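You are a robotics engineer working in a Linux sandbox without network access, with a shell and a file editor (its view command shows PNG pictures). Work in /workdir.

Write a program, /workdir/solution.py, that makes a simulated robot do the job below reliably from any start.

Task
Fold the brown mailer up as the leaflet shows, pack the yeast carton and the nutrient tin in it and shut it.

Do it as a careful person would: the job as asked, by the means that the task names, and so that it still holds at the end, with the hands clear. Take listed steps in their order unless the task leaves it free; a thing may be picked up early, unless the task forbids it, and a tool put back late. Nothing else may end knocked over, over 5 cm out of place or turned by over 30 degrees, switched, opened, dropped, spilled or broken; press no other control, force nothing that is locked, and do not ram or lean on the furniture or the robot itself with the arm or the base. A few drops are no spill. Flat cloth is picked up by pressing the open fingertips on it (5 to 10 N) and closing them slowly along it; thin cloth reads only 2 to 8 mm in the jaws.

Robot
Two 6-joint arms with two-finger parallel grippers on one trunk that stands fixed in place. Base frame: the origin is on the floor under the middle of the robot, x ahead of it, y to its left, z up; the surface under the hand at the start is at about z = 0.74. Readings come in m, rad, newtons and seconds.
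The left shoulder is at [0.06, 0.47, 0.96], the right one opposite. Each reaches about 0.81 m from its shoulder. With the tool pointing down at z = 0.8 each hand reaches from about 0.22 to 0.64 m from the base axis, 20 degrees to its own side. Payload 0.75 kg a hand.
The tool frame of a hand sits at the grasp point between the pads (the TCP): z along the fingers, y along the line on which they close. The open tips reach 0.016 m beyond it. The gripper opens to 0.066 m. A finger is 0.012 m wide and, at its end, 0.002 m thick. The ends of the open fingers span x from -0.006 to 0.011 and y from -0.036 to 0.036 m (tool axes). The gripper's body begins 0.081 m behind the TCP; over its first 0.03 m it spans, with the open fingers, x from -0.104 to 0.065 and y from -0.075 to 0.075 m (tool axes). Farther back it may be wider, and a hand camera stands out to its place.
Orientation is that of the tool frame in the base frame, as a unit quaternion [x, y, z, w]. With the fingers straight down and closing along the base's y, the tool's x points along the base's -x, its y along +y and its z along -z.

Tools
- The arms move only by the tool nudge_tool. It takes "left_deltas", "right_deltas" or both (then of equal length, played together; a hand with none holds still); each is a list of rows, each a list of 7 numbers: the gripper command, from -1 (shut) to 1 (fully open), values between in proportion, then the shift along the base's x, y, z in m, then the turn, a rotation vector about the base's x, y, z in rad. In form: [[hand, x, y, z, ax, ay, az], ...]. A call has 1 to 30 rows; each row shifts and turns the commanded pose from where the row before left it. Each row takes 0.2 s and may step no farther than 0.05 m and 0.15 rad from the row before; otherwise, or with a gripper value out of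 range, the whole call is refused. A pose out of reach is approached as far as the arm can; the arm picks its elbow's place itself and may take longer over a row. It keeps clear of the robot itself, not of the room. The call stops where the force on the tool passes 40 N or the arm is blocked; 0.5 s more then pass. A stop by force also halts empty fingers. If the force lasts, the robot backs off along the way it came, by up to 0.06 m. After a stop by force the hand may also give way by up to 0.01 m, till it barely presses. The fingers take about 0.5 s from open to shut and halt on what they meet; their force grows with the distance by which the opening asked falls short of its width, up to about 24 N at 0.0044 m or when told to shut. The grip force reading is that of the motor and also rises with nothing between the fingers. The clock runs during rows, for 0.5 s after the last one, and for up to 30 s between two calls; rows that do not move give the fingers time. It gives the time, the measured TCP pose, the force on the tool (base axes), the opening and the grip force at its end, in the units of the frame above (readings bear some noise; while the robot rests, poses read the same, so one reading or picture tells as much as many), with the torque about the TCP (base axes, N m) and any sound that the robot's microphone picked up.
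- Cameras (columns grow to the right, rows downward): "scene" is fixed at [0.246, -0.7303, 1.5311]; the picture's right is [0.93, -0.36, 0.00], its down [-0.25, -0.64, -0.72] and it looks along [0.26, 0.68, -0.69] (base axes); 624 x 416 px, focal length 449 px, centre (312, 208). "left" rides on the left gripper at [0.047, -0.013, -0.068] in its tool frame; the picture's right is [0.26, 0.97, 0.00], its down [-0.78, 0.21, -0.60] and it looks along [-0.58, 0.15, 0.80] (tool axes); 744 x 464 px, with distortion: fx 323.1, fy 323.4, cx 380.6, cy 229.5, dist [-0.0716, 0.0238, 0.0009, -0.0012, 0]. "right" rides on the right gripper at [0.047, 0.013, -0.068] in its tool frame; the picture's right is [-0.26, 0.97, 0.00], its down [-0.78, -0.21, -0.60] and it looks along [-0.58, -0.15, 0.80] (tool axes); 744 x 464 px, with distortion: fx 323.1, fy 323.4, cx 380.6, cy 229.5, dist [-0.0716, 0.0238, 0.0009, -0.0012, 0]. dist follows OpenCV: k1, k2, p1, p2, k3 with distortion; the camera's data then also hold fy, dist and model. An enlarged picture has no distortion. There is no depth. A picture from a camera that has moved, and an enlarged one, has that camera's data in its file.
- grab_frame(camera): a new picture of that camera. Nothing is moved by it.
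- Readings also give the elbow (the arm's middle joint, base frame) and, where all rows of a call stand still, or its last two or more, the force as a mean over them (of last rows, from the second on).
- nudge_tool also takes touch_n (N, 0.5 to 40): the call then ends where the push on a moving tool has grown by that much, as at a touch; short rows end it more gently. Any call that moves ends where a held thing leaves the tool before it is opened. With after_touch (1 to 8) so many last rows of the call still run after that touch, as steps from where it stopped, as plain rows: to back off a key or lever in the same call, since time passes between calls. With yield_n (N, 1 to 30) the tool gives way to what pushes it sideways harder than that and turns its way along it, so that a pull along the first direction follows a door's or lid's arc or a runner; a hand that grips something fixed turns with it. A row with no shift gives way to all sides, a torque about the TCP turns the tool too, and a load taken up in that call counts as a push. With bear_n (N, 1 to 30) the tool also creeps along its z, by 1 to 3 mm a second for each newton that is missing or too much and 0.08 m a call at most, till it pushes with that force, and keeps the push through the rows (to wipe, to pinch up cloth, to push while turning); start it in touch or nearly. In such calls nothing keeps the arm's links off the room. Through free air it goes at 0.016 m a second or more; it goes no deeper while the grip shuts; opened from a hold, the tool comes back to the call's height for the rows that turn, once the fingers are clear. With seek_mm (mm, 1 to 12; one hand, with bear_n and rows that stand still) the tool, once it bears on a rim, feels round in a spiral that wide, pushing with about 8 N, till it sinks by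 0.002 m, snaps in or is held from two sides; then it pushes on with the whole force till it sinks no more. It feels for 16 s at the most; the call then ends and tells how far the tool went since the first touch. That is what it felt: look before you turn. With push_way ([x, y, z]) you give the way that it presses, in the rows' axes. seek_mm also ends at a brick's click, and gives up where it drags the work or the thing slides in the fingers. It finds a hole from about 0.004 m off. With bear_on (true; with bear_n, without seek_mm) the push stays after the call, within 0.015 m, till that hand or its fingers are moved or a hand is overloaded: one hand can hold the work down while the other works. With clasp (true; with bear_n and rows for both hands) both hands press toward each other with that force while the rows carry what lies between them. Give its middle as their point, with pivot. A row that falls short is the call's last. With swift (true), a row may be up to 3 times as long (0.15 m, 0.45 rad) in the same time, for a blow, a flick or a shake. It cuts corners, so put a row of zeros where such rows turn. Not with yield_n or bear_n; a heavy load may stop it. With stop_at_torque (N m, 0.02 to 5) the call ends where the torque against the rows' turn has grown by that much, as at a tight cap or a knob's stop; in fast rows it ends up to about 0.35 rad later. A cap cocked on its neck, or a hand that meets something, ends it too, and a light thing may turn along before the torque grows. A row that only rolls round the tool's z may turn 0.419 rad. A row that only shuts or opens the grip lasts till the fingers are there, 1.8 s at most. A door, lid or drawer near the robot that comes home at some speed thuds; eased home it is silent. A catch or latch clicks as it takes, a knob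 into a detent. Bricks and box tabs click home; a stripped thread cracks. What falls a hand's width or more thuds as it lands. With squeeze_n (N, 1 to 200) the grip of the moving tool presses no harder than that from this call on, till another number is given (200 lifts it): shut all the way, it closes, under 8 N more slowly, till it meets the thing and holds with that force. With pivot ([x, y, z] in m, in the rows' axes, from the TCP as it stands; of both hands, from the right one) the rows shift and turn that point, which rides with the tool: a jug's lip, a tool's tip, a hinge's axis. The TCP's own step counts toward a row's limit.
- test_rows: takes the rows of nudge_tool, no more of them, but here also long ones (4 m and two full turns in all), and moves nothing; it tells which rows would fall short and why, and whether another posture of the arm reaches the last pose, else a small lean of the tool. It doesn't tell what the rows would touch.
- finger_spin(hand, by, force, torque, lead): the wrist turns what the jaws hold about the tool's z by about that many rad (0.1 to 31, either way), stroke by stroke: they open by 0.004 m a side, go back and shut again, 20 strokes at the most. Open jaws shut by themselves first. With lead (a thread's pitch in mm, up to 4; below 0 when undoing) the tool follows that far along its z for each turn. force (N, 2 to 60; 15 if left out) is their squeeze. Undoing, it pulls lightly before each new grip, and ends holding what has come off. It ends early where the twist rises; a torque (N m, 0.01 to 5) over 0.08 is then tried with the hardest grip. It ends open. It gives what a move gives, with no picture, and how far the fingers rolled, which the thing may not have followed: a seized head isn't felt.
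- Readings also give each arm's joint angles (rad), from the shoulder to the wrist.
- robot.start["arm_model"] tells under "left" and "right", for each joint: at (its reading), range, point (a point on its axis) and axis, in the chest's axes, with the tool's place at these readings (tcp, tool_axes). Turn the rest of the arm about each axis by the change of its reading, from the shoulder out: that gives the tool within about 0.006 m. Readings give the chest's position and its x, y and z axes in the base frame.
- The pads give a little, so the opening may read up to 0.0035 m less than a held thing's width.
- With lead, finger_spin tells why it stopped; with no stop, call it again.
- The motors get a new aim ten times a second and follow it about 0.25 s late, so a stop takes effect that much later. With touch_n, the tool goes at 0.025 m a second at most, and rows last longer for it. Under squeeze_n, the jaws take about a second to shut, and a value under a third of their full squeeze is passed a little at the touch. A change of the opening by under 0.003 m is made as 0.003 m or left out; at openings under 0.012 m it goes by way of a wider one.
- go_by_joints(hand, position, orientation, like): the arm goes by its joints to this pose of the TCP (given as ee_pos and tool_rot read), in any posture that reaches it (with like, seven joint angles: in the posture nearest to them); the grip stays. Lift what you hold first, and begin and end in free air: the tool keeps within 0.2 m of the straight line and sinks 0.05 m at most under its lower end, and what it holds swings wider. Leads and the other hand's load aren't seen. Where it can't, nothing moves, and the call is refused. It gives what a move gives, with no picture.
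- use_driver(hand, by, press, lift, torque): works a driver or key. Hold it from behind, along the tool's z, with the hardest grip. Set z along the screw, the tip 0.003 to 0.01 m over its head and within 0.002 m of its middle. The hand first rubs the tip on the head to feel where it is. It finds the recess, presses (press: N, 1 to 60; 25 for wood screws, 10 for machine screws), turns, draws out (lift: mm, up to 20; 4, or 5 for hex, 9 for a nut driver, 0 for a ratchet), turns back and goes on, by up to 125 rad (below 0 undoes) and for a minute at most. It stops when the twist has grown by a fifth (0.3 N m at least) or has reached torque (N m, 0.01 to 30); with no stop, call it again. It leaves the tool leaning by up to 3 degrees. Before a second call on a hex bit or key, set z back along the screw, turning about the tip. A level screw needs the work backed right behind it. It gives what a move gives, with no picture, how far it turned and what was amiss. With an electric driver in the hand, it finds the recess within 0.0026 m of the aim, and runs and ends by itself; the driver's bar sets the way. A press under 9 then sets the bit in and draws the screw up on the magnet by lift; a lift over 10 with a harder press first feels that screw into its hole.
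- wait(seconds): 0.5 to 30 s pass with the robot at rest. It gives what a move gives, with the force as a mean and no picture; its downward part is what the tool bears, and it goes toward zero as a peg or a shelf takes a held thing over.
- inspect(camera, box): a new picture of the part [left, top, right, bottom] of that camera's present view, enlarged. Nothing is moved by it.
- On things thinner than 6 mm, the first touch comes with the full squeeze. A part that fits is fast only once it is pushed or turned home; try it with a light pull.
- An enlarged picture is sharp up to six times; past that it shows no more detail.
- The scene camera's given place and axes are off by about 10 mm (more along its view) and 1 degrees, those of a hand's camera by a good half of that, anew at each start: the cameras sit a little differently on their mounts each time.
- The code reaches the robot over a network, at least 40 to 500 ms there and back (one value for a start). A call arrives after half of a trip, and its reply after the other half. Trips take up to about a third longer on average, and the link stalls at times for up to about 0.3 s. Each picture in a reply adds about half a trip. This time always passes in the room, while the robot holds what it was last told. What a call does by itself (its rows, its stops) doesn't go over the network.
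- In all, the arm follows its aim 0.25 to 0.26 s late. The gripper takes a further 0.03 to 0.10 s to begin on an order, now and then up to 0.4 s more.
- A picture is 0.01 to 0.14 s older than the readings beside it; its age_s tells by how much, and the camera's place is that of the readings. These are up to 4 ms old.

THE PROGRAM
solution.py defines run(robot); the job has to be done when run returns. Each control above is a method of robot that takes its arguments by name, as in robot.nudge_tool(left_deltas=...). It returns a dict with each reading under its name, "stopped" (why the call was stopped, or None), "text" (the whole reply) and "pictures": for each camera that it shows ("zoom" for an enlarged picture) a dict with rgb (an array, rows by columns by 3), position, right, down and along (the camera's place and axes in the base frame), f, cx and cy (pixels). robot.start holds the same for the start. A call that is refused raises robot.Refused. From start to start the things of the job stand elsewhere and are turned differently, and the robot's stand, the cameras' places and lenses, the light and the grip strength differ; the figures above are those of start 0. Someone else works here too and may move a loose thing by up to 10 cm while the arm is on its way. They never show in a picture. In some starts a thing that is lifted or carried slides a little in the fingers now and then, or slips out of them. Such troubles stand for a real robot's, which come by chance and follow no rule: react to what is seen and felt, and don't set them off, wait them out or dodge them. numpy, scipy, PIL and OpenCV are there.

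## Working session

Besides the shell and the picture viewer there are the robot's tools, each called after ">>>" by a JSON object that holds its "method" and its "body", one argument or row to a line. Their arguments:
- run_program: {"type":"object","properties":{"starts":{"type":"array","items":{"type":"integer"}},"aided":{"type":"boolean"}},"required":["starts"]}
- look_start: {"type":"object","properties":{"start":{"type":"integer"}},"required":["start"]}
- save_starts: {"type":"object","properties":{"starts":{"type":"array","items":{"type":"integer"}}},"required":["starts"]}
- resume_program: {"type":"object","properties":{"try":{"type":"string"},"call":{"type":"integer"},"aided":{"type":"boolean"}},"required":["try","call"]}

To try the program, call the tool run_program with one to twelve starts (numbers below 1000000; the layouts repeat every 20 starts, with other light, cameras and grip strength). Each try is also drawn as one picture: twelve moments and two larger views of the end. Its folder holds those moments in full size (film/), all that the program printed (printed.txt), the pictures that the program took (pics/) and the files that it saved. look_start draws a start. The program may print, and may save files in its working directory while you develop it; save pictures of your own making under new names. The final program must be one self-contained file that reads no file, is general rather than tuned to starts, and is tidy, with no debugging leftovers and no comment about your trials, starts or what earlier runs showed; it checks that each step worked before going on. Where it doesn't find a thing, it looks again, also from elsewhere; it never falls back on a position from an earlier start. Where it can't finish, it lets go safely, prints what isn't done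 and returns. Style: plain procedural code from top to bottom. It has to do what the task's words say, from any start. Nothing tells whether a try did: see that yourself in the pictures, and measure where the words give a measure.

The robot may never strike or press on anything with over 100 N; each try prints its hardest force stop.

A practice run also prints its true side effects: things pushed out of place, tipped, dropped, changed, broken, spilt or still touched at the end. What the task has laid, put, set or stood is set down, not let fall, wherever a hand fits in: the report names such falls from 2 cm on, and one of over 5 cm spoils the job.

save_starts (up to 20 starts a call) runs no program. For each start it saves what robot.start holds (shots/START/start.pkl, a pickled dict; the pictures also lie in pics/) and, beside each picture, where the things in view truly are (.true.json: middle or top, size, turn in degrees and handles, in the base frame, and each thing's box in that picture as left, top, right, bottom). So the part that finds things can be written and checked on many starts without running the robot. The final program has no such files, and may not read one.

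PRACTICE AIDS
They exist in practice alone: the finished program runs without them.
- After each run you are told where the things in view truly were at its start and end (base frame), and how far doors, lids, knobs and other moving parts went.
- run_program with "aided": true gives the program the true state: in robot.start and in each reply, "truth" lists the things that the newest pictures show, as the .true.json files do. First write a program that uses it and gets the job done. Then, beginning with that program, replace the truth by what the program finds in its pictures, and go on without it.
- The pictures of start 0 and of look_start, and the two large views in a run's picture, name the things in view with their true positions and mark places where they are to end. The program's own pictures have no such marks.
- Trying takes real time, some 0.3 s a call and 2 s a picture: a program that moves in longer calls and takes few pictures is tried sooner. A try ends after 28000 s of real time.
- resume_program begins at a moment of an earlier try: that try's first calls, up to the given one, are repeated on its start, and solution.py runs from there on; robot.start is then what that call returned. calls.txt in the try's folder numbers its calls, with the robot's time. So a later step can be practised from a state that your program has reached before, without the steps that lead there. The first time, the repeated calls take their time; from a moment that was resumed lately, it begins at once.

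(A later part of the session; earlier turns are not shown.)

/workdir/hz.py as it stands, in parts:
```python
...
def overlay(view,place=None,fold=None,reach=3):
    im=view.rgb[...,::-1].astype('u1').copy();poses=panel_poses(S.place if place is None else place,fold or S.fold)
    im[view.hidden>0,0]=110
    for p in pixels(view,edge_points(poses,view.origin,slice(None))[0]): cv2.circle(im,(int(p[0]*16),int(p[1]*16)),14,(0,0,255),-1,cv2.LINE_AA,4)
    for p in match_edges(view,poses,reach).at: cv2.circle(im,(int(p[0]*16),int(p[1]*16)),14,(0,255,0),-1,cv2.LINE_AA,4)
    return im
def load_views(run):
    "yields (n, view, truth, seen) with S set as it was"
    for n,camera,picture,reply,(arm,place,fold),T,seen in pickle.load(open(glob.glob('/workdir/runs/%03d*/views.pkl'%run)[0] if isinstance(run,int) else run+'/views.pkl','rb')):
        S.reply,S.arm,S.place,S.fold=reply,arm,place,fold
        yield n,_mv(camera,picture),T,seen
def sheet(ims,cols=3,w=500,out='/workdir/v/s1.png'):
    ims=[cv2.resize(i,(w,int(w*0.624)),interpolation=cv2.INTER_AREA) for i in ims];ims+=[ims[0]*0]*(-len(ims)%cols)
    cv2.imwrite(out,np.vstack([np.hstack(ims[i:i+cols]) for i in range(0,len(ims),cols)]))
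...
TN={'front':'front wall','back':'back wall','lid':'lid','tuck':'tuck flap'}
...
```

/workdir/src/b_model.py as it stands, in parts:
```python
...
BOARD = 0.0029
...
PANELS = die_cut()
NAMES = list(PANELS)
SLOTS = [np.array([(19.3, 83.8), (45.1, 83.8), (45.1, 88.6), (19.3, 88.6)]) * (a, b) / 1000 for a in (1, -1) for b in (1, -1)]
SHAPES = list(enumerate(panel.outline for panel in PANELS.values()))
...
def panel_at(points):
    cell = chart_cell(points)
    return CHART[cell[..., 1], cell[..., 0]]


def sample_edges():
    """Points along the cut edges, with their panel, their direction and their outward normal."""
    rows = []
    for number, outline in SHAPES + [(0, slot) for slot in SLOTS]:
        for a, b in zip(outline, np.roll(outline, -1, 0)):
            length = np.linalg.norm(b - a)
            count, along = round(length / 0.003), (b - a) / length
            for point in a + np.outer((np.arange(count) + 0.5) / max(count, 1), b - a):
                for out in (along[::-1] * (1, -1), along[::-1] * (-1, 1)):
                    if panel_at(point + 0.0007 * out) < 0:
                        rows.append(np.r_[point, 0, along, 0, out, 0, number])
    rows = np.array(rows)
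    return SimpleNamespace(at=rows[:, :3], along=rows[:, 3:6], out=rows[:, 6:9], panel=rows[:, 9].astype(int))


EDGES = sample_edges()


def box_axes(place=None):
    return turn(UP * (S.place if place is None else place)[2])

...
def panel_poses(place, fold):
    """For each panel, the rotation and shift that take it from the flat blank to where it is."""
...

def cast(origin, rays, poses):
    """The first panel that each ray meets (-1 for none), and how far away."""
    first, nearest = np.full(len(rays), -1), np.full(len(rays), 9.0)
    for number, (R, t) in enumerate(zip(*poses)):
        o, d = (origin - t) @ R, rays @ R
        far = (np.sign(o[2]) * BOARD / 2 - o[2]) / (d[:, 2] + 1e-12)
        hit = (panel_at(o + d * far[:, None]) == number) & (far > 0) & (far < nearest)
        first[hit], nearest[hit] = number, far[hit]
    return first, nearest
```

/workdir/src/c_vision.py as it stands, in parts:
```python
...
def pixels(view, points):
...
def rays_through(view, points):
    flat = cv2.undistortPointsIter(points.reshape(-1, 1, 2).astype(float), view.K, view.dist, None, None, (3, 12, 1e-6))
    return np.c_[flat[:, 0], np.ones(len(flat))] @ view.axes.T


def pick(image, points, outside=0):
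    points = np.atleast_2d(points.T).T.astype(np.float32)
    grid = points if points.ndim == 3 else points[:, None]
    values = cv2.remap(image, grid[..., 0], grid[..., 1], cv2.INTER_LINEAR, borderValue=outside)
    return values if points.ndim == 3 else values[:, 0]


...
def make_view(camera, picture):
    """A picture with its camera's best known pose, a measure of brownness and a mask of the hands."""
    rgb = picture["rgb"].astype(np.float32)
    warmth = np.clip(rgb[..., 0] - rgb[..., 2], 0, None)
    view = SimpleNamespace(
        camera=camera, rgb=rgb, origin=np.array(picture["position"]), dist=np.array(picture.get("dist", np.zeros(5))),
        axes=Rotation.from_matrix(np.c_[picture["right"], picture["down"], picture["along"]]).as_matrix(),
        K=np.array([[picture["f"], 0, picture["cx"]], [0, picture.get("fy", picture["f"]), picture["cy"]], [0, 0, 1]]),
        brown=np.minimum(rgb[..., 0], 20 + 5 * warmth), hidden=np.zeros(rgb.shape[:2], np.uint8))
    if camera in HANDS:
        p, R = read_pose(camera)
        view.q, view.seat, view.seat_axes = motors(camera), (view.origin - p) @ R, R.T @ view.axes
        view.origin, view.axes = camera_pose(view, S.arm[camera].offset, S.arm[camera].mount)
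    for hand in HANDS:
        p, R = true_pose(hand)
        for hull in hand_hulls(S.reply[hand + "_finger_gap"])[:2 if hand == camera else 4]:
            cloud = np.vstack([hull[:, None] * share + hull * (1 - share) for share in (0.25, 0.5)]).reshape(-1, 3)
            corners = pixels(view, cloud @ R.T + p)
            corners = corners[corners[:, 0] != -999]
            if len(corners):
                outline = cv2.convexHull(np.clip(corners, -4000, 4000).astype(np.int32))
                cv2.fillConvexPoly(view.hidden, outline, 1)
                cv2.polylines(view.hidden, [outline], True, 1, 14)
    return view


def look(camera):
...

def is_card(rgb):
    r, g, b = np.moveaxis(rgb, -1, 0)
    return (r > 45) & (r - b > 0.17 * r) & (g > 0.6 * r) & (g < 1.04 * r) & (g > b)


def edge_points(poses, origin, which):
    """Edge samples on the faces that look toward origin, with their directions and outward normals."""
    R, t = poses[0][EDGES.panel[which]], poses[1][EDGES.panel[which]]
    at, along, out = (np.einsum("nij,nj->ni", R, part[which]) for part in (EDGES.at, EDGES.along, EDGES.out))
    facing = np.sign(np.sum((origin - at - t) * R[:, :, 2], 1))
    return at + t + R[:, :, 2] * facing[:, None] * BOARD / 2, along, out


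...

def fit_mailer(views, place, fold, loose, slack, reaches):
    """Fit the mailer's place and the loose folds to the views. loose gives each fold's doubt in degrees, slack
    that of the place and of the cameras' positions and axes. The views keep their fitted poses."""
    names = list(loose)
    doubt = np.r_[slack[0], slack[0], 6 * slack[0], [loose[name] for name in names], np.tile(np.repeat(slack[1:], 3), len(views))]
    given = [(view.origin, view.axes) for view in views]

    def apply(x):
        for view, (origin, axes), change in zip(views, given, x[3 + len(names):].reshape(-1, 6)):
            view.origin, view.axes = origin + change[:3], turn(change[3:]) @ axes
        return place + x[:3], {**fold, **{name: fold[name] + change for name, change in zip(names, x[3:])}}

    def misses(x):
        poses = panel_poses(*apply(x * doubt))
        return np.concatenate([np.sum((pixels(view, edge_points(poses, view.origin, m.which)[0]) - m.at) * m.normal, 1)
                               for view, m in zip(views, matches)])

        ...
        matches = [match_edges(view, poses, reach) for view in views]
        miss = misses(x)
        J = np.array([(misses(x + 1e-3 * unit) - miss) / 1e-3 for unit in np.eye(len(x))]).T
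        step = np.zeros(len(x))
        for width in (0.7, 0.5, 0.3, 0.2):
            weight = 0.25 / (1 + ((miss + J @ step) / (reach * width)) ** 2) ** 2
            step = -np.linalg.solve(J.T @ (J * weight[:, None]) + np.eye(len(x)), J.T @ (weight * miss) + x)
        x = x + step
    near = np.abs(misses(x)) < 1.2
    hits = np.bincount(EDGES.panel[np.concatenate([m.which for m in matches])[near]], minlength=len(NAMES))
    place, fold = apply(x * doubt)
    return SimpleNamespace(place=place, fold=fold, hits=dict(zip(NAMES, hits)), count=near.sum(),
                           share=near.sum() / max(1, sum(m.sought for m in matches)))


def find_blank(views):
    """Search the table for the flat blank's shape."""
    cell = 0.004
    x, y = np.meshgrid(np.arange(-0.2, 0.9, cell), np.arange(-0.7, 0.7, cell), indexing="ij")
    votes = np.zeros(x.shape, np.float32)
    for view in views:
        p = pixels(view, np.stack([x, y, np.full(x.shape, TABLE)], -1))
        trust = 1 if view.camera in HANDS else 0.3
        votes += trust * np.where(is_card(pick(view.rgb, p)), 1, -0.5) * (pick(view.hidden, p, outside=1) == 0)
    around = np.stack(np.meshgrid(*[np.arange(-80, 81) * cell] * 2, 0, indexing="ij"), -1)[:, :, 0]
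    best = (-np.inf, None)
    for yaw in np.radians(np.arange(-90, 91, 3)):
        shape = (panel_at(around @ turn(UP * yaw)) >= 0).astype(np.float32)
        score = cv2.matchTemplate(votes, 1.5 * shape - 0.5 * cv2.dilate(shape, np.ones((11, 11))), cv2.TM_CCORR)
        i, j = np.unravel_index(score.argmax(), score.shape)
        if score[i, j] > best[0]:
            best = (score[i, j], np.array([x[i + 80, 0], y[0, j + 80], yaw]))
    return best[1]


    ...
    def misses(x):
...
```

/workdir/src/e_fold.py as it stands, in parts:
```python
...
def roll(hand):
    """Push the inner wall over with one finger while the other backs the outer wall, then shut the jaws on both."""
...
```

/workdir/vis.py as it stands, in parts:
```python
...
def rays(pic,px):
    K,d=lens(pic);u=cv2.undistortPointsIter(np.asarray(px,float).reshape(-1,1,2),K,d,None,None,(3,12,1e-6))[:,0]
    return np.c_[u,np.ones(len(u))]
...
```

View /workdir/v/s1.png

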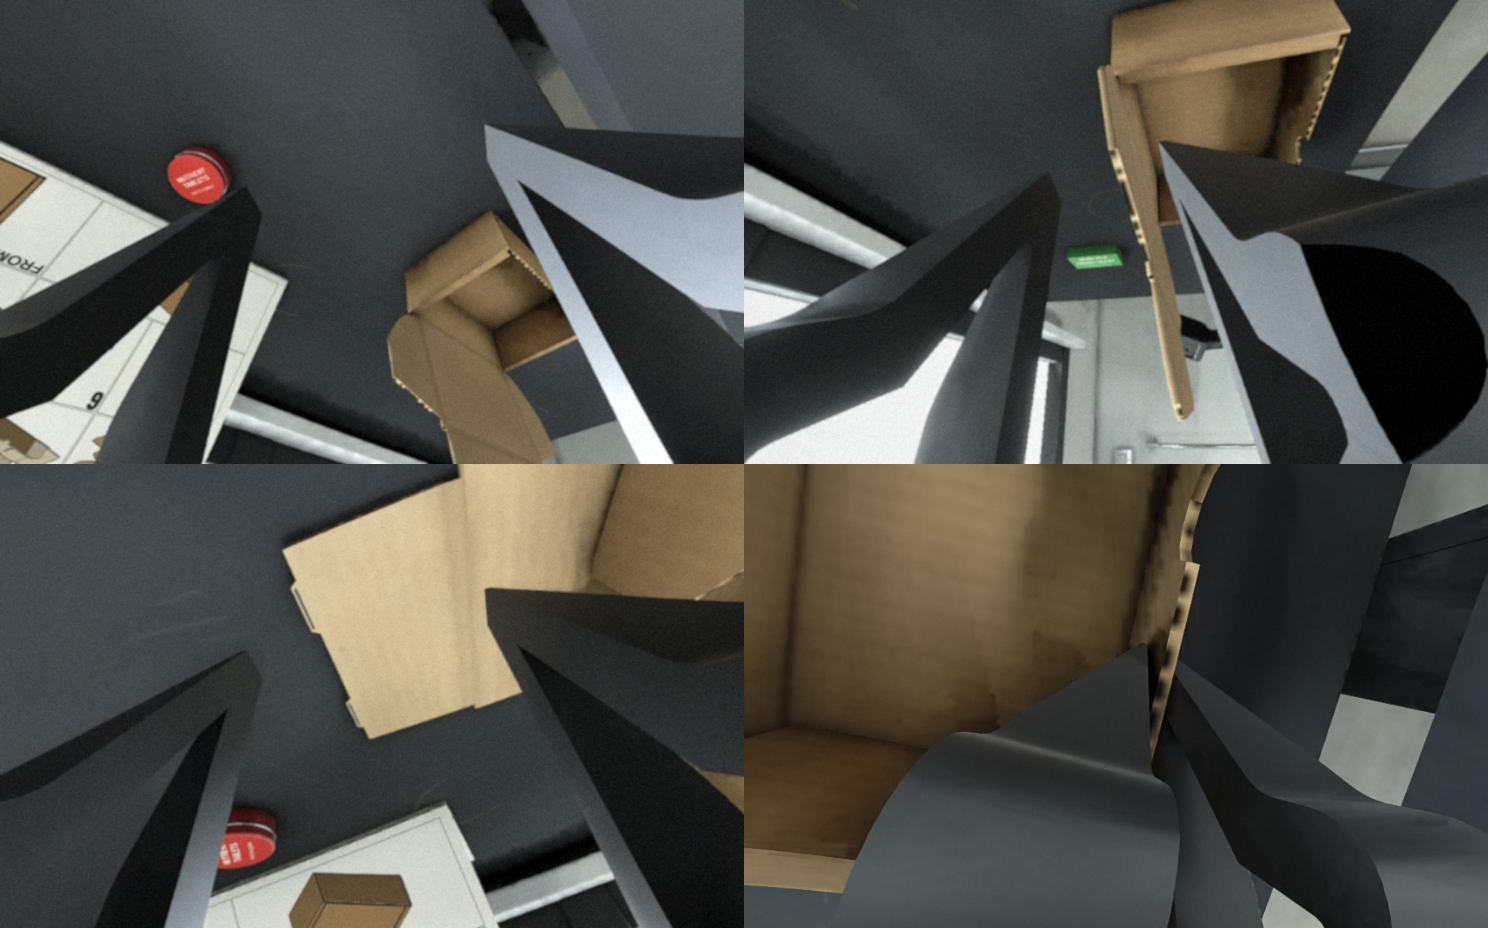

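```bash
cd /workdir && cp -r src src_bak1 && python3 - <<'E'
s=open('src/b_model.py').read()
a=s.index("def sample_edges");b=s.index("EDGES = sample_edges()")
s=s[:a]+'''def sample_edges():
    """Points along the cut edges and the backs of the creases, with their panel, direction and outward normal."""
    rows = []
    for number, outline in SHAPES + [(0, slot) for slot in SLOTS]:
        parent = PANELS[NAMES[number]].parent
        for a, b in zip(outline, np.roll(outline, -1, 0)):
            length = np.linalg.norm(b - a)
            count, along = round(length / 0.003), (b - a) / length
            for point in a + np.outer((np.arange(count) + 0.5) / max(count, 1), b - a):
                for out in (along[::-1] * (1, -1), along[::-1] * (-1, 1)):
                    beyond = panel_at(point + 0.0007 * out)
                    if beyond < 0:
                        rows.append(np.r_[point, 0, along, 0, out, 0, number, 1])
                    elif NAMES[beyond] == parent:
                        rows.append(np.r_[point + 0.0012 * out, -0.0012, along, 0, out, -1, number, 0])
    rows = np.array(rows)
    return SimpleNamespace(at=rows[:, :3], along=rows[:, 3:6], out=rows[:, 6:9], panel=rows[:, 9].astype(int), cut=rows[:, 10] > 0)


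'''+s[b:]
a=s.index("def cast(")
s=s[:a]+'''def placed(poses, panel, points):
    return np.einsum("nij,nj->ni", poses[0][panel], points) + poses[1][panel]


def cast(origin, rays, poses):
    """The first panel that each ray meets, or -1."""
    first, nearest = np.full(len(rays), -1), np.full(len(rays), 9.0)
    for (number, outline), R, t in zip(SHAPES, *poses):
        o, (u, v, w) = (origin - t) @ R, R.T @ rays.T
        far = (np.sign(o[2]) * BOARD / 2 - o[2]) / (w + 1e-12)
        u, v, low, high = o[0] + u * far, o[1] + v * far, outline.min(0), outline.max(0)
        hit = np.flatnonzero((u > low[0]) & (u < high[0]) & (v > low[1]) & (v < high[1]) & (far > 0) & (far < nearest))
        hit = hit[panel_at(np.c_[u[hit], v[hit]]) == number]
        first[hit], nearest[hit] = number, far[hit]
    return first
'''
open('src/b_model.py','w').write(s)

s=open('src/c_vision.py').read()
a=s.index("def is_card");b=s.index("def fit_mailer")
s=s[:a]+'''def outline_in(view, poses):
    """The edge samples that show against the room: their panel, place on it, pixel, direction and outward normal."""
    R, at = poses[0][EDGES.panel], placed(poses, EDGES.panel, EDGES.at)
    along, out = (np.einsum("nij,nj->ni", R, part) for part in (EDGES.along, EDGES.out))
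    sight = (view.origin - at) / np.linalg.norm(view.origin - at, axis=1)[:, None]
    facing = np.sum(sight * R[:, :, 2], 1)
    face = EDGES.at + np.outer(np.sign(facing) * EDGES.cut, UP * BOARD / 2)
    lit = EDGES.cut & (out[:, 2] > 0.4) & (np.sum(sight * out, 1) > 0)  # a cut that faces up is as bright as the card
    corner = np.where(lit[:, None], face * (1, 1, -1), face)
    at = placed(poses, EDGES.panel, corner)
    p = pixels(view, at)
    tangent = pixels(view, at + 1e-4 * along) - p
    tangent /= np.linalg.norm(tangent, axis=1)[:, None] + 1e-12
    normal = tangent[:, ::-1] * (1, -1)
    normal *= np.sign(np.sum(normal * (pixels(view, at + 1e-4 * out) - p), 1))[:, None]
    inside = cast(view.origin, placed(poses, EDGES.panel, face - 0.0025 * EDGES.out) - view.origin, poses)
    free = (pick(view.hidden, p, outside=1) == 0) & np.where(EDGES.cut, (inside == EDGES.panel) & (np.abs(facing) > 0.1), inside >= 0)
    for beyond in (1.5, 4):
        free &= cast(view.origin, rays_through(view, p + beyond * normal), poses) < 0
    return EDGES.panel[free], corner[free], p[free], tangent[free], normal[free]


def match_edges(view, poses, reach):
    """Find the card's rim in the picture, within reach pixels of where it should show."""
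    panel, corner, p, tangent, normal = outline_in(view, poses)
    if not len(panel):
        return SimpleNamespace(panel=panel, corner=corner, at=p, normal=normal, sought=panel)
    steps = np.arange(-reach - 2, reach + 2.1, 0.5)
    line = p[:, None] + normal[:, None] * steps[:, None]
    profile = sum(pick(view.brown, line + tangent[:, None] * aside) for aside in (-1.5, 0, 1.5)) / 3
    drop = (profile[:, :-4] - profile[:, 4:]) * (pick(view.hidden, line[:, 2:-2], outside=1) == 0)
    best = np.clip(np.argmax(drop * (1 - 0.3 * (steps[2:-2] / reach) ** 2), 1), 1, drop.shape[1] - 2)
    a, b, c = (drop[np.arange(len(best)), best + k] for k in (-1, 0, 1))
    shift = steps[best + 2] - 0.35 + 0.5 * np.clip(0.5 * (a - c) / np.minimum(a - 2 * b + c, -1e-6), -1, 1)
    found = b > 12
    return SimpleNamespace(panel=panel[found], corner=corner[found], at=(p + normal * shift[:, None])[found], normal=normal[found], sought=panel)


'''+s[b:]
s=s.replace("pixels(view, edge_points(poses, view.origin, m.which)[0])","pixels(view, placed(poses, m.panel, m.corner))")
a=s.index("    near = np.abs(misses(x)) < 1.2");b=s.index("def find_blank")
s=s[:a]+'''    near = np.abs(misses(x)) < 1.5
    place, fold = apply(x * doubt)
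    return SimpleNamespace(place=place, fold=fold, count=near.sum(), share=near.sum() / max(1, sum(len(m.sought) for m in matches)))


def overlap(views, place, fold):
    """How well the mailer, so placed and folded, covers what is brown in the views and nothing else."""
    poses = panel_poses(place, fold)
    return sum(view.votes[cast(view.origin, view.rays, poses) >= 0].sum() for view in views)


def search_place(views, place, fold):
    best = overlap(views, place, fold)
    for step in (0.03, 0.015, 0.007, 0.003):
        while True:
            near = [place + way * step * (1, 1, 6) for way in np.vstack([np.eye(3), -np.eye(3)])]
            scores = [overlap(views, other, fold) for other in near]
            if max(scores) <= best + 2:
                break
            place, best = near[np.argmax(scores)], max(scores)
    return place


def search_folds(views, place, fold, loose):
    """Try each loose fold through its range; it leaves what is expected only for a clearly better overlap."""
    expected = fold
    for name in list(loose) * 2:
        angles = expected[name] + loose[name] * np.arange(-12, 13) / 2
        angles = angles[(angles > -12) & (angles < 125)]
        scores = [overlap(views, place, {**fold, name: angle}) - 3 * abs(angle - expected[name]) / loose[name] for angle in angles]
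        fold = {**fold, name: angles[np.argmax(scores)]}
    return fold


'''+s[b:]
s=s.replace("np.where(is_card(pick(view.rgb, p)), 1, -0.5)","np.where(pick(view.card, p), 1, -0.5)")
s=s.replace('''    warmth = np.clip(rgb[..., 0] - rgb[..., 2], 0, None)
''','''    r, g, b = np.moveaxis(cv2.blur(rgb, (3, 3)), -1, 0)
    tint = (r - b) / (r + b + 20)
    card = (tint > np.percentile(tint, 25) + 0.19) & (g > 0.5 * r) & (g < 1.08 * r) & (g - b > 0.3 * (r - g))
''')
s=s.replace("brown=np.minimum(rgb[..., 0], 20 + 5 * warmth), hidden=np.zeros(rgb.shape[:2], np.uint8))","brown=np.minimum(rgb[..., 0], 20 + 5 * np.clip(rgb[..., 0] - rgb[..., 2], 0, None)),\n        card=card.astype(np.uint8), hidden=np.zeros(card.shape, np.uint8))")
s=s.replace('''                cv2.polylines(view.hidden, [outline], True, 1, 14)
    return view''','''                cv2.polylines(view.hidden, [outline], True, 1, 14)
    rows, columns = (4 + 7 * index for index in np.nonzero(view.hidden[4::7, 4::7] == 0))
    view.rays, view.votes = rays_through(view, np.c_[columns, rows]), np.where(card[rows, columns], 1, -1)
    return view''')
open('src/c_vision.py','w').write(s)

s=open('hz.py').read()
s=s.replace("for p in pixels(view,edge_points(poses,view.origin,slice(None))[0]):","for p in outline_in(view,poses)[2]:")
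open('hz.py','w').write(s)
E
cat > t8.py <<'E'
from hz import *
def truth_state(T):
    f=dict(S.fold);f.update({n:T[t]['now'] for n,t in TN.items() if t in T});m=T['brown mailer']
    return np.array([m['centre'][0],m['centre'][1],np.radians(m['yaw']+90)]),f
if __name__=='__main__':
  ims=[]
  for run,ns in ((40,(192,223,224,261,262,302,303)),(43,(322,358,359)),(48,(389,395,405)),(49,(441,442,448,472,484))):
    for n,v,T,seen in load_views(run):
        if n in ns:
            pl,fo=truth_state(T);t0=time.time()
            f=fit_mailer([v],pl,fo,{'lid':2,'back':1},(0.005,0.0003,0.002),(10,6,4,3,3))
            print(run,n,(f.place-pl)*[1000,1000,57.3],f.count,round(f.share,2),'%.2fs'%(time.time()-t0),end=' ');t0=time.time();print(overlap([v],pl,fo),(v.votes>0).sum(),'%.3f'%(time.time()-t0))
            if n in (223,262,358,442,448,472):
                im=overlay(v,f.place,f.fold);im[...,1][v.card>0]//=2;ims.append(im)
  sheet(ims,3,500)
E
python3 t8.py
```

```text
40 192 [3.7 4.  0.3] 254 0.88 0.04s 770 888 0.001
40 223 [3.  3.8 0.2] 273 0.91 0.04s 799 873 0.001
40 224 [3.7 2.  0.4] 246 0.87 0.04s 850 931 0.001
40 261 [2.5 3.3 0.1] 248 0.91 0.04s 808 868 0.001
40 262 [2.8 1.8 0.5] 275 0.92 0.04s 838 902 0.001
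40 302 [ 2.7  3.5 -0.4] 255 0.91 0.04s 804 870 0.001
40 303 [ 2.8  2.1 -0. ] 275 0.93 0.05s 837 895 0.002
43 322 [3.7 4.1 0. ] 117 1.0 0.05s 1421 1512 0.001
43 358 [4.4 2.2 0.5] 118 0.9 0.04s 1947 2035 0.001
43 359 [ 1.2 -4.   0.7] 3 0.23 0.04s 1421 1453 0.001
48 389 [ 3.5  2.3 -0.2] 36 0.82 0.04s 1629 1646 0.001
48 395 [4.9 3.  0.4] 88 0.99 0.04s 1166 1426 0.001
48 405 [ 4.5  2.3 -0.2] 94 0.99 0.04s 1218 1429 0.001
49 441 [ 3.8  2.1 -1.1] 167 0.86 0.04s 483 524 0.001
49 442 [3.1 2.  0.4] 155 0.75 0.04s 501 554 0.001
49 448 [ 3.6  1.2 -1.1] 71 0.63 0.04s 633 713 0.002
49 472 [ 3.6  2.3 -0.2] 136 0.82 0.05s 733 851 0.001
49 484 [ 4.8 -2.4  0.3] 89 0.67 0.05s 557 652 0.001
```

View /workdir/v/s1.png

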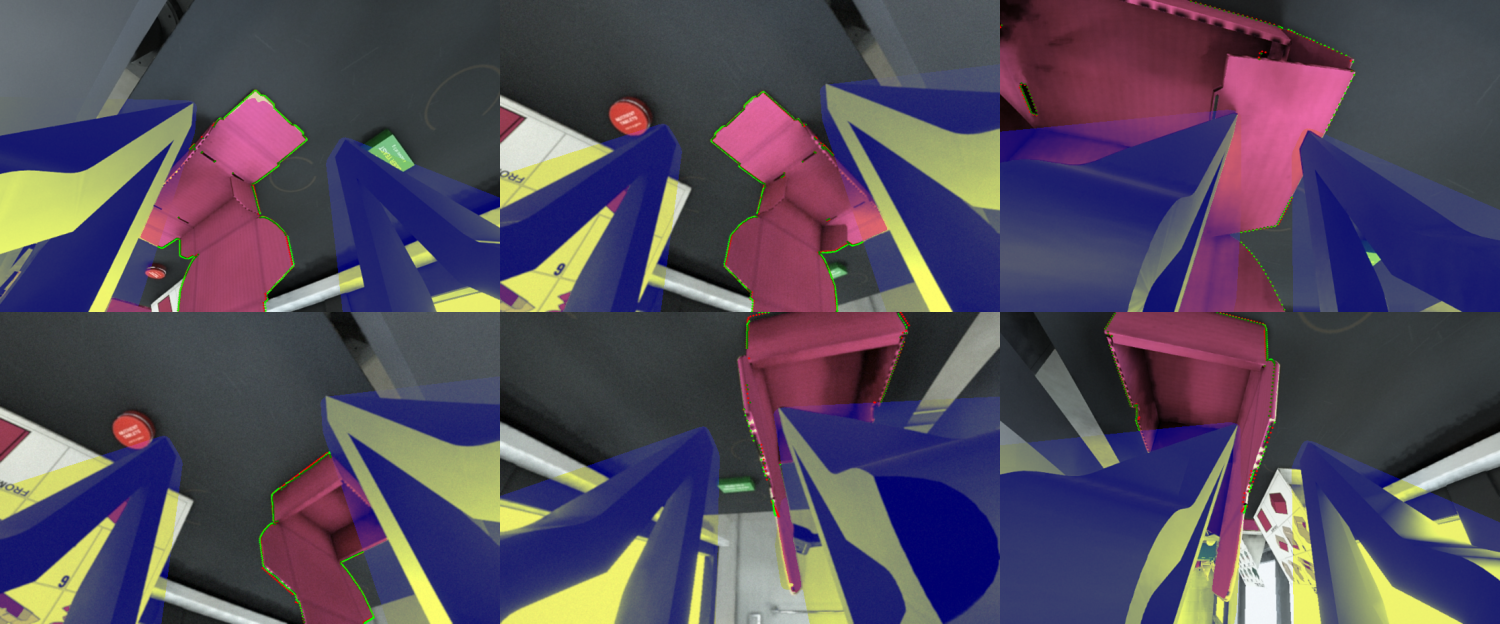

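```bash
cd /workdir; ls; wc -l src/*.py hz.py chk.py; cat src/a_motion.py
```

```text
__pycache__
ba.py
cal1.py
cal2.py
chk.py
dev.py
fitj.py
fitj2.py
fitj3.py
flt.sh
hz.py
kin.py
lg.py
pics
rect.py
runs
sh.sh
shots
solution.py
src
src_bak1
start0
sv.py
t1.py
t2.py
t3.py
t4.py
t5.py
t6.py
t7.py
t8.py
tools_sheet.py
top.py
v
vis.py
  209 src/a_motion.py
  120 src/b_model.py
  229 src/c_vision.py
   74 src/d_prepare.py
  354 src/e_fold.py
   82 src/f_lid.py
   92 hz.py
   88 chk.py
 1248 total
"""Fold the mailer as its leaflet shows, pack the carton and the tin, and shut the lid.

Lengths are in metres, folds and leans in degrees. The mailer's frame has its origin on the table
under the middle of the base, u toward the lid, v to the left and z up.
"""
import re
from types import SimpleNamespace

import cv2
import numpy as np
from scipy.optimize import least_squares
from scipy.spatial.transform import Rotation

HANDS = ("left", "right")
SIDE = {"left": 1, "right": -1}
OTHER = {"left": "right", "right": "left"}
TABLE = 0.74
UP = np.array([0.0, 0.0, 1.0])

# What the program knows: the robot, its last reply, the arms, the mailer's pose and its folds.
S = SimpleNamespace(robot=None, reply=None, arm={}, place=None, fold={}, heard="")


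class Unfinished(Exception):
    """A step could not be brought about."""


def turn(vector):
    return Rotation.from_rotvec(vector).as_matrix()


def turn_between(old, new):
    return Rotation.from_matrix(new @ old.T).as_rotvec()


def sin(degrees):
    return np.sin(np.radians(degrees))


def cos(degrees):
    return np.cos(np.radians(degrees))


# ---------------------------------------------------------------- arms

JOINTS = [0, 1, 3, 4, 5, 6]
TIP = np.array([0.0, 0.0, 0.016])  # from the TCP to the middle between the fingertips
OPEN = 0.066
STIFFNESS = np.array([115, 160, 280, 70, 70, 20])  # N m per rad of lag behind the aim
STICTION = np.array([3, 16, 6, 3, 5, 3]) * 1e-3  # lag that a turning joint keeps
DEAD_BAND = np.array([1.2, 1.2, 1.5, 3, 2.5, 6]) * 1e-3
SAG = np.array([0, -18, -5, 0, 0, 0]) * 1e-3  # lag under the arm's own weight
SAG_DOUBT = np.array([4, 16, 12, 8, 8, 6]) * 1e-3
NO_LOAD = np.zeros(6)


def set_up_arm(hand):
    model = S.reply["arm_model"][hand]
    chest = np.array(S.reply["chest position"]).round(2)
    axes = np.array(model["axis"])[JOINTS]
    S.arm[hand] = SimpleNamespace(
        zero=np.array(model["at"])[JOINTS], limits=np.array(model["range"])[JOINTS],
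        points=np.array(model["point"])[JOINTS] + chest, axes=axes / np.linalg.norm(axes, axis=1)[:, None],
        tcp=model["tcp"] + chest, tool=Rotation.from_matrix(np.transpose(model["tool_axes"])).as_matrix(),
        offset=np.zeros(6), mount=np.zeros(6), sag=SAG, gap=OPEN)
    restart_aim(hand)


def forward(arm, q):
    """Fingertip middle, tool axes and Jacobian at the joint angles q."""
    R, t, points, axes = np.eye(3), np.zeros(3), [], []
    for point, axis, step in zip(arm.points, arm.axes, turn(arm.axes * (q - arm.zero)[:, None])):
        points.append(R @ point + t)
        axes.append(R @ axis)
        t, R = t + R @ (point - step @ point), R @ step
    p = R @ (arm.tcp + arm.tool @ TIP) + t
    return p, R @ arm.tool, np.vstack([np.cross(axes, p - np.array(points)).T, np.transpose(axes)])


def inverse(arm, p, R, q):
    for _ in range(40):
        at, axes, J = forward(arm, q)
        miss = np.r_[p - at, turn_between(axes, R)]
        if np.abs(miss).max() < 1e-5:
            return q
        step = np.linalg.solve(J.T @ J + 1e-6 * np.eye(6), J.T @ miss)
        q = q + step * min(1, 0.3 / np.abs(step).max())
    raise Unfinished("a pose lies out of the arm's reach")


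def read_pose(hand):
    R = Rotation.from_quat(S.reply[hand + "_tool_rot"]).as_matrix()
    return S.reply[hand + "_ee_pos"] + R @ TIP, R


def motors(hand):
    return inverse(S.arm[hand], *read_pose(hand), np.array(S.reply[hand + "_joint angles"])[JOINTS])


def true_pose(hand):
    return forward(S.arm[hand], motors(hand) + S.arm[hand].offset)[:2]


def restart_aim(hand):
    """Take the arm as it stands for what it was told."""
    arm = S.arm[hand]
    p, R = true_pose(hand)
    arm.told, arm.q, arm.stuck, arm.way = read_pose(hand), motors(hand), motors(hand), np.zeros(6)
    arm.goal = dict(p=p, R=R, gap=arm.gap, load=NO_LOAD)


def take_post(hand, p, R, wrist=1):
    """Go by the joints to a pose in free air, the wrist bent the usual way (1) or the other (-1).
    From then on the arm's commanded pose is known exactly."""
    arm = S.arm[hand]
    q = inverse(arm, p, R, np.array([0.8, 0.3, 1.4, 0, 1, 0]))
    if q[4] * wrist < 0:
        q[3:] = q[3] + np.pi, -q[4], q[5] + np.pi
    like = np.insert((q + np.pi) % (2 * np.pi) - np.pi, 2, 0)
    S.reply = S.robot.go_by_joints(hand=hand, position=(p - R @ TIP).tolist(), orientation=Rotation.from_matrix(R).as_quat().tolist(), like=like.tolist())
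    restart_aim(hand)
    arm.told = (p, R)


def route(hand, *stops, step=0.04):
    """Evenly spaced waypoints through the stops; a stop names what changes of p, R, gap and load."""
    points, last = [], S.arm[hand].goal
    for stop in stops:
        goal = {**last, **stop}
        swing = turn_between(last["R"], goal["R"])
        pace = goal.pop("step", step)
        count = int(max(np.linalg.norm(goal["p"] - last["p"]) / pace, np.linalg.norm(swing) / min(0.13, 8 * pace),
                        np.linalg.norm(goal["load"] - last["load"]) / 3) + 0.999) or 1
        for share in np.arange(1, count + 1) / count:
            point = {key: last[key] + (goal[key] - last[key]) * share for key in ("p", "gap", "load")}
            points.append(dict(point, R=turn(swing * share) @ last["R"], fold=goal.get("fold"), place=goal.get("place")))
        last = goal
    return points


def rows_for(hand, points):
    """Rows that aim past each waypoint by what the soft joints lag under friction, weight and load."""
    arm, rows = S.arm[hand], []
    for point in points:
        arm.q = inverse(arm, point["p"], point["R"], arm.q + arm.offset) - arm.offset
        ahead = arm.q - arm.stuck
        turning = (np.abs(ahead) > DEAD_BAND) | (ahead * arm.way > 1e-4)
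        arm.way, arm.stuck = np.where(turning, np.sign(ahead), arm.way), np.where(turning, arm.q, arm.stuck)
        arm.turned |= turning
        torque = forward(arm, arm.q)[2].T @ point["load"]
        p, R, _ = forward(arm, arm.stuck + arm.sag + STICTION * arm.way + torque / STIFFNESS)
        shift, swing = p - R @ TIP - arm.told[0] + arm.told[1] @ TIP, turn_between(arm.told[1], R)
        count = int(max(np.linalg.norm(shift) / 0.049, np.linalg.norm(swing) / 0.149)) + 1
        grip = np.clip(2 * point["gap"] / OPEN - 1, -1, 1)
        rows += [np.r_[grip, shift / count, swing / count].tolist()] * count
        arm.told, arm.goal, arm.gap = (p, R), point, point["gap"]
    return rows


def follow(routes, rest=0, **options):
    """Play the hands' routes together and rest for so many rows. Card that slides in the jaws is no reason to stop."""
    for hand in routes:
        S.arm[hand].turned = np.zeros(6, bool)
    rows = {hand: rows_for(hand, points) for hand, points in routes.items()}
    count = max(map(len, rows.values())) + rest
    for own in rows.values():
        own += [[own[-1][0]] + [0.0] * 6] * (count - len(own))
    for first in range(0, count, 30):
        S.reply = S.robot.nudge_tool(**{hand + "_deltas": own[first:first + 30] for hand, own in rows.items()}, **options)
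        S.heard += S.reply["text"]
        if S.reply["stopped"] or "out of reach" in S.reply["text"]:
            for hand in routes:
                restart_aim(hand)
            slid = re.search(r"row (\d+).*left the tool", S.reply["stopped"] or "")
            if not slid:
                raise Unfinished("a hand was stopped on its way")
            done = first + int(slid[1]) - 1
            return follow({hand: points[min(done, len(points) - 1):] for hand, points in routes.items()}, rest, **options)


def move(hand, *stops, step=0.04, rest=0, **options):
    return follow({hand: route(hand, *stops, step=step)}, rest, **options)


def settle(*hands, within=0.001):
    """In free air, learn the arms' sag from where they rest, and correct until they are at their goals."""
    for _ in range(4):
        off = []
        for hand in hands:
            arm, q = S.arm[hand], motors(hand)
            arm.sag = np.clip(arm.sag + 0.7 * arm.turned * (arm.stuck - q), SAG - SAG_DOUBT, SAG + SAG_DOUBT)
            arm.stuck, arm.turned = q, np.zeros(6, bool)
            if np.linalg.norm(true_pose(hand)[0] - arm.goal["p"]) > within:
                off.append(hand)
        if not off:
            return
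        follow({hand: [S.arm[hand].goal] for hand in off}, rest=1)


def arrive(hand, *stops, within=0.001):
    move(hand, *stops, rest=2)
    settle(hand, within=within)


def attitude(heading, lean=(0, 0)):
    """Tool pointing down, its camera looking toward heading, then leant so that the fingers point
    by lean = (along x, along y) degrees away from the vertical."""
    down = np.diag([-1.0, 1.0, -1.0])
    return turn(np.radians([lean[1], -lean[0], 0])) @ turn(UP * np.radians(heading)) @ down
```

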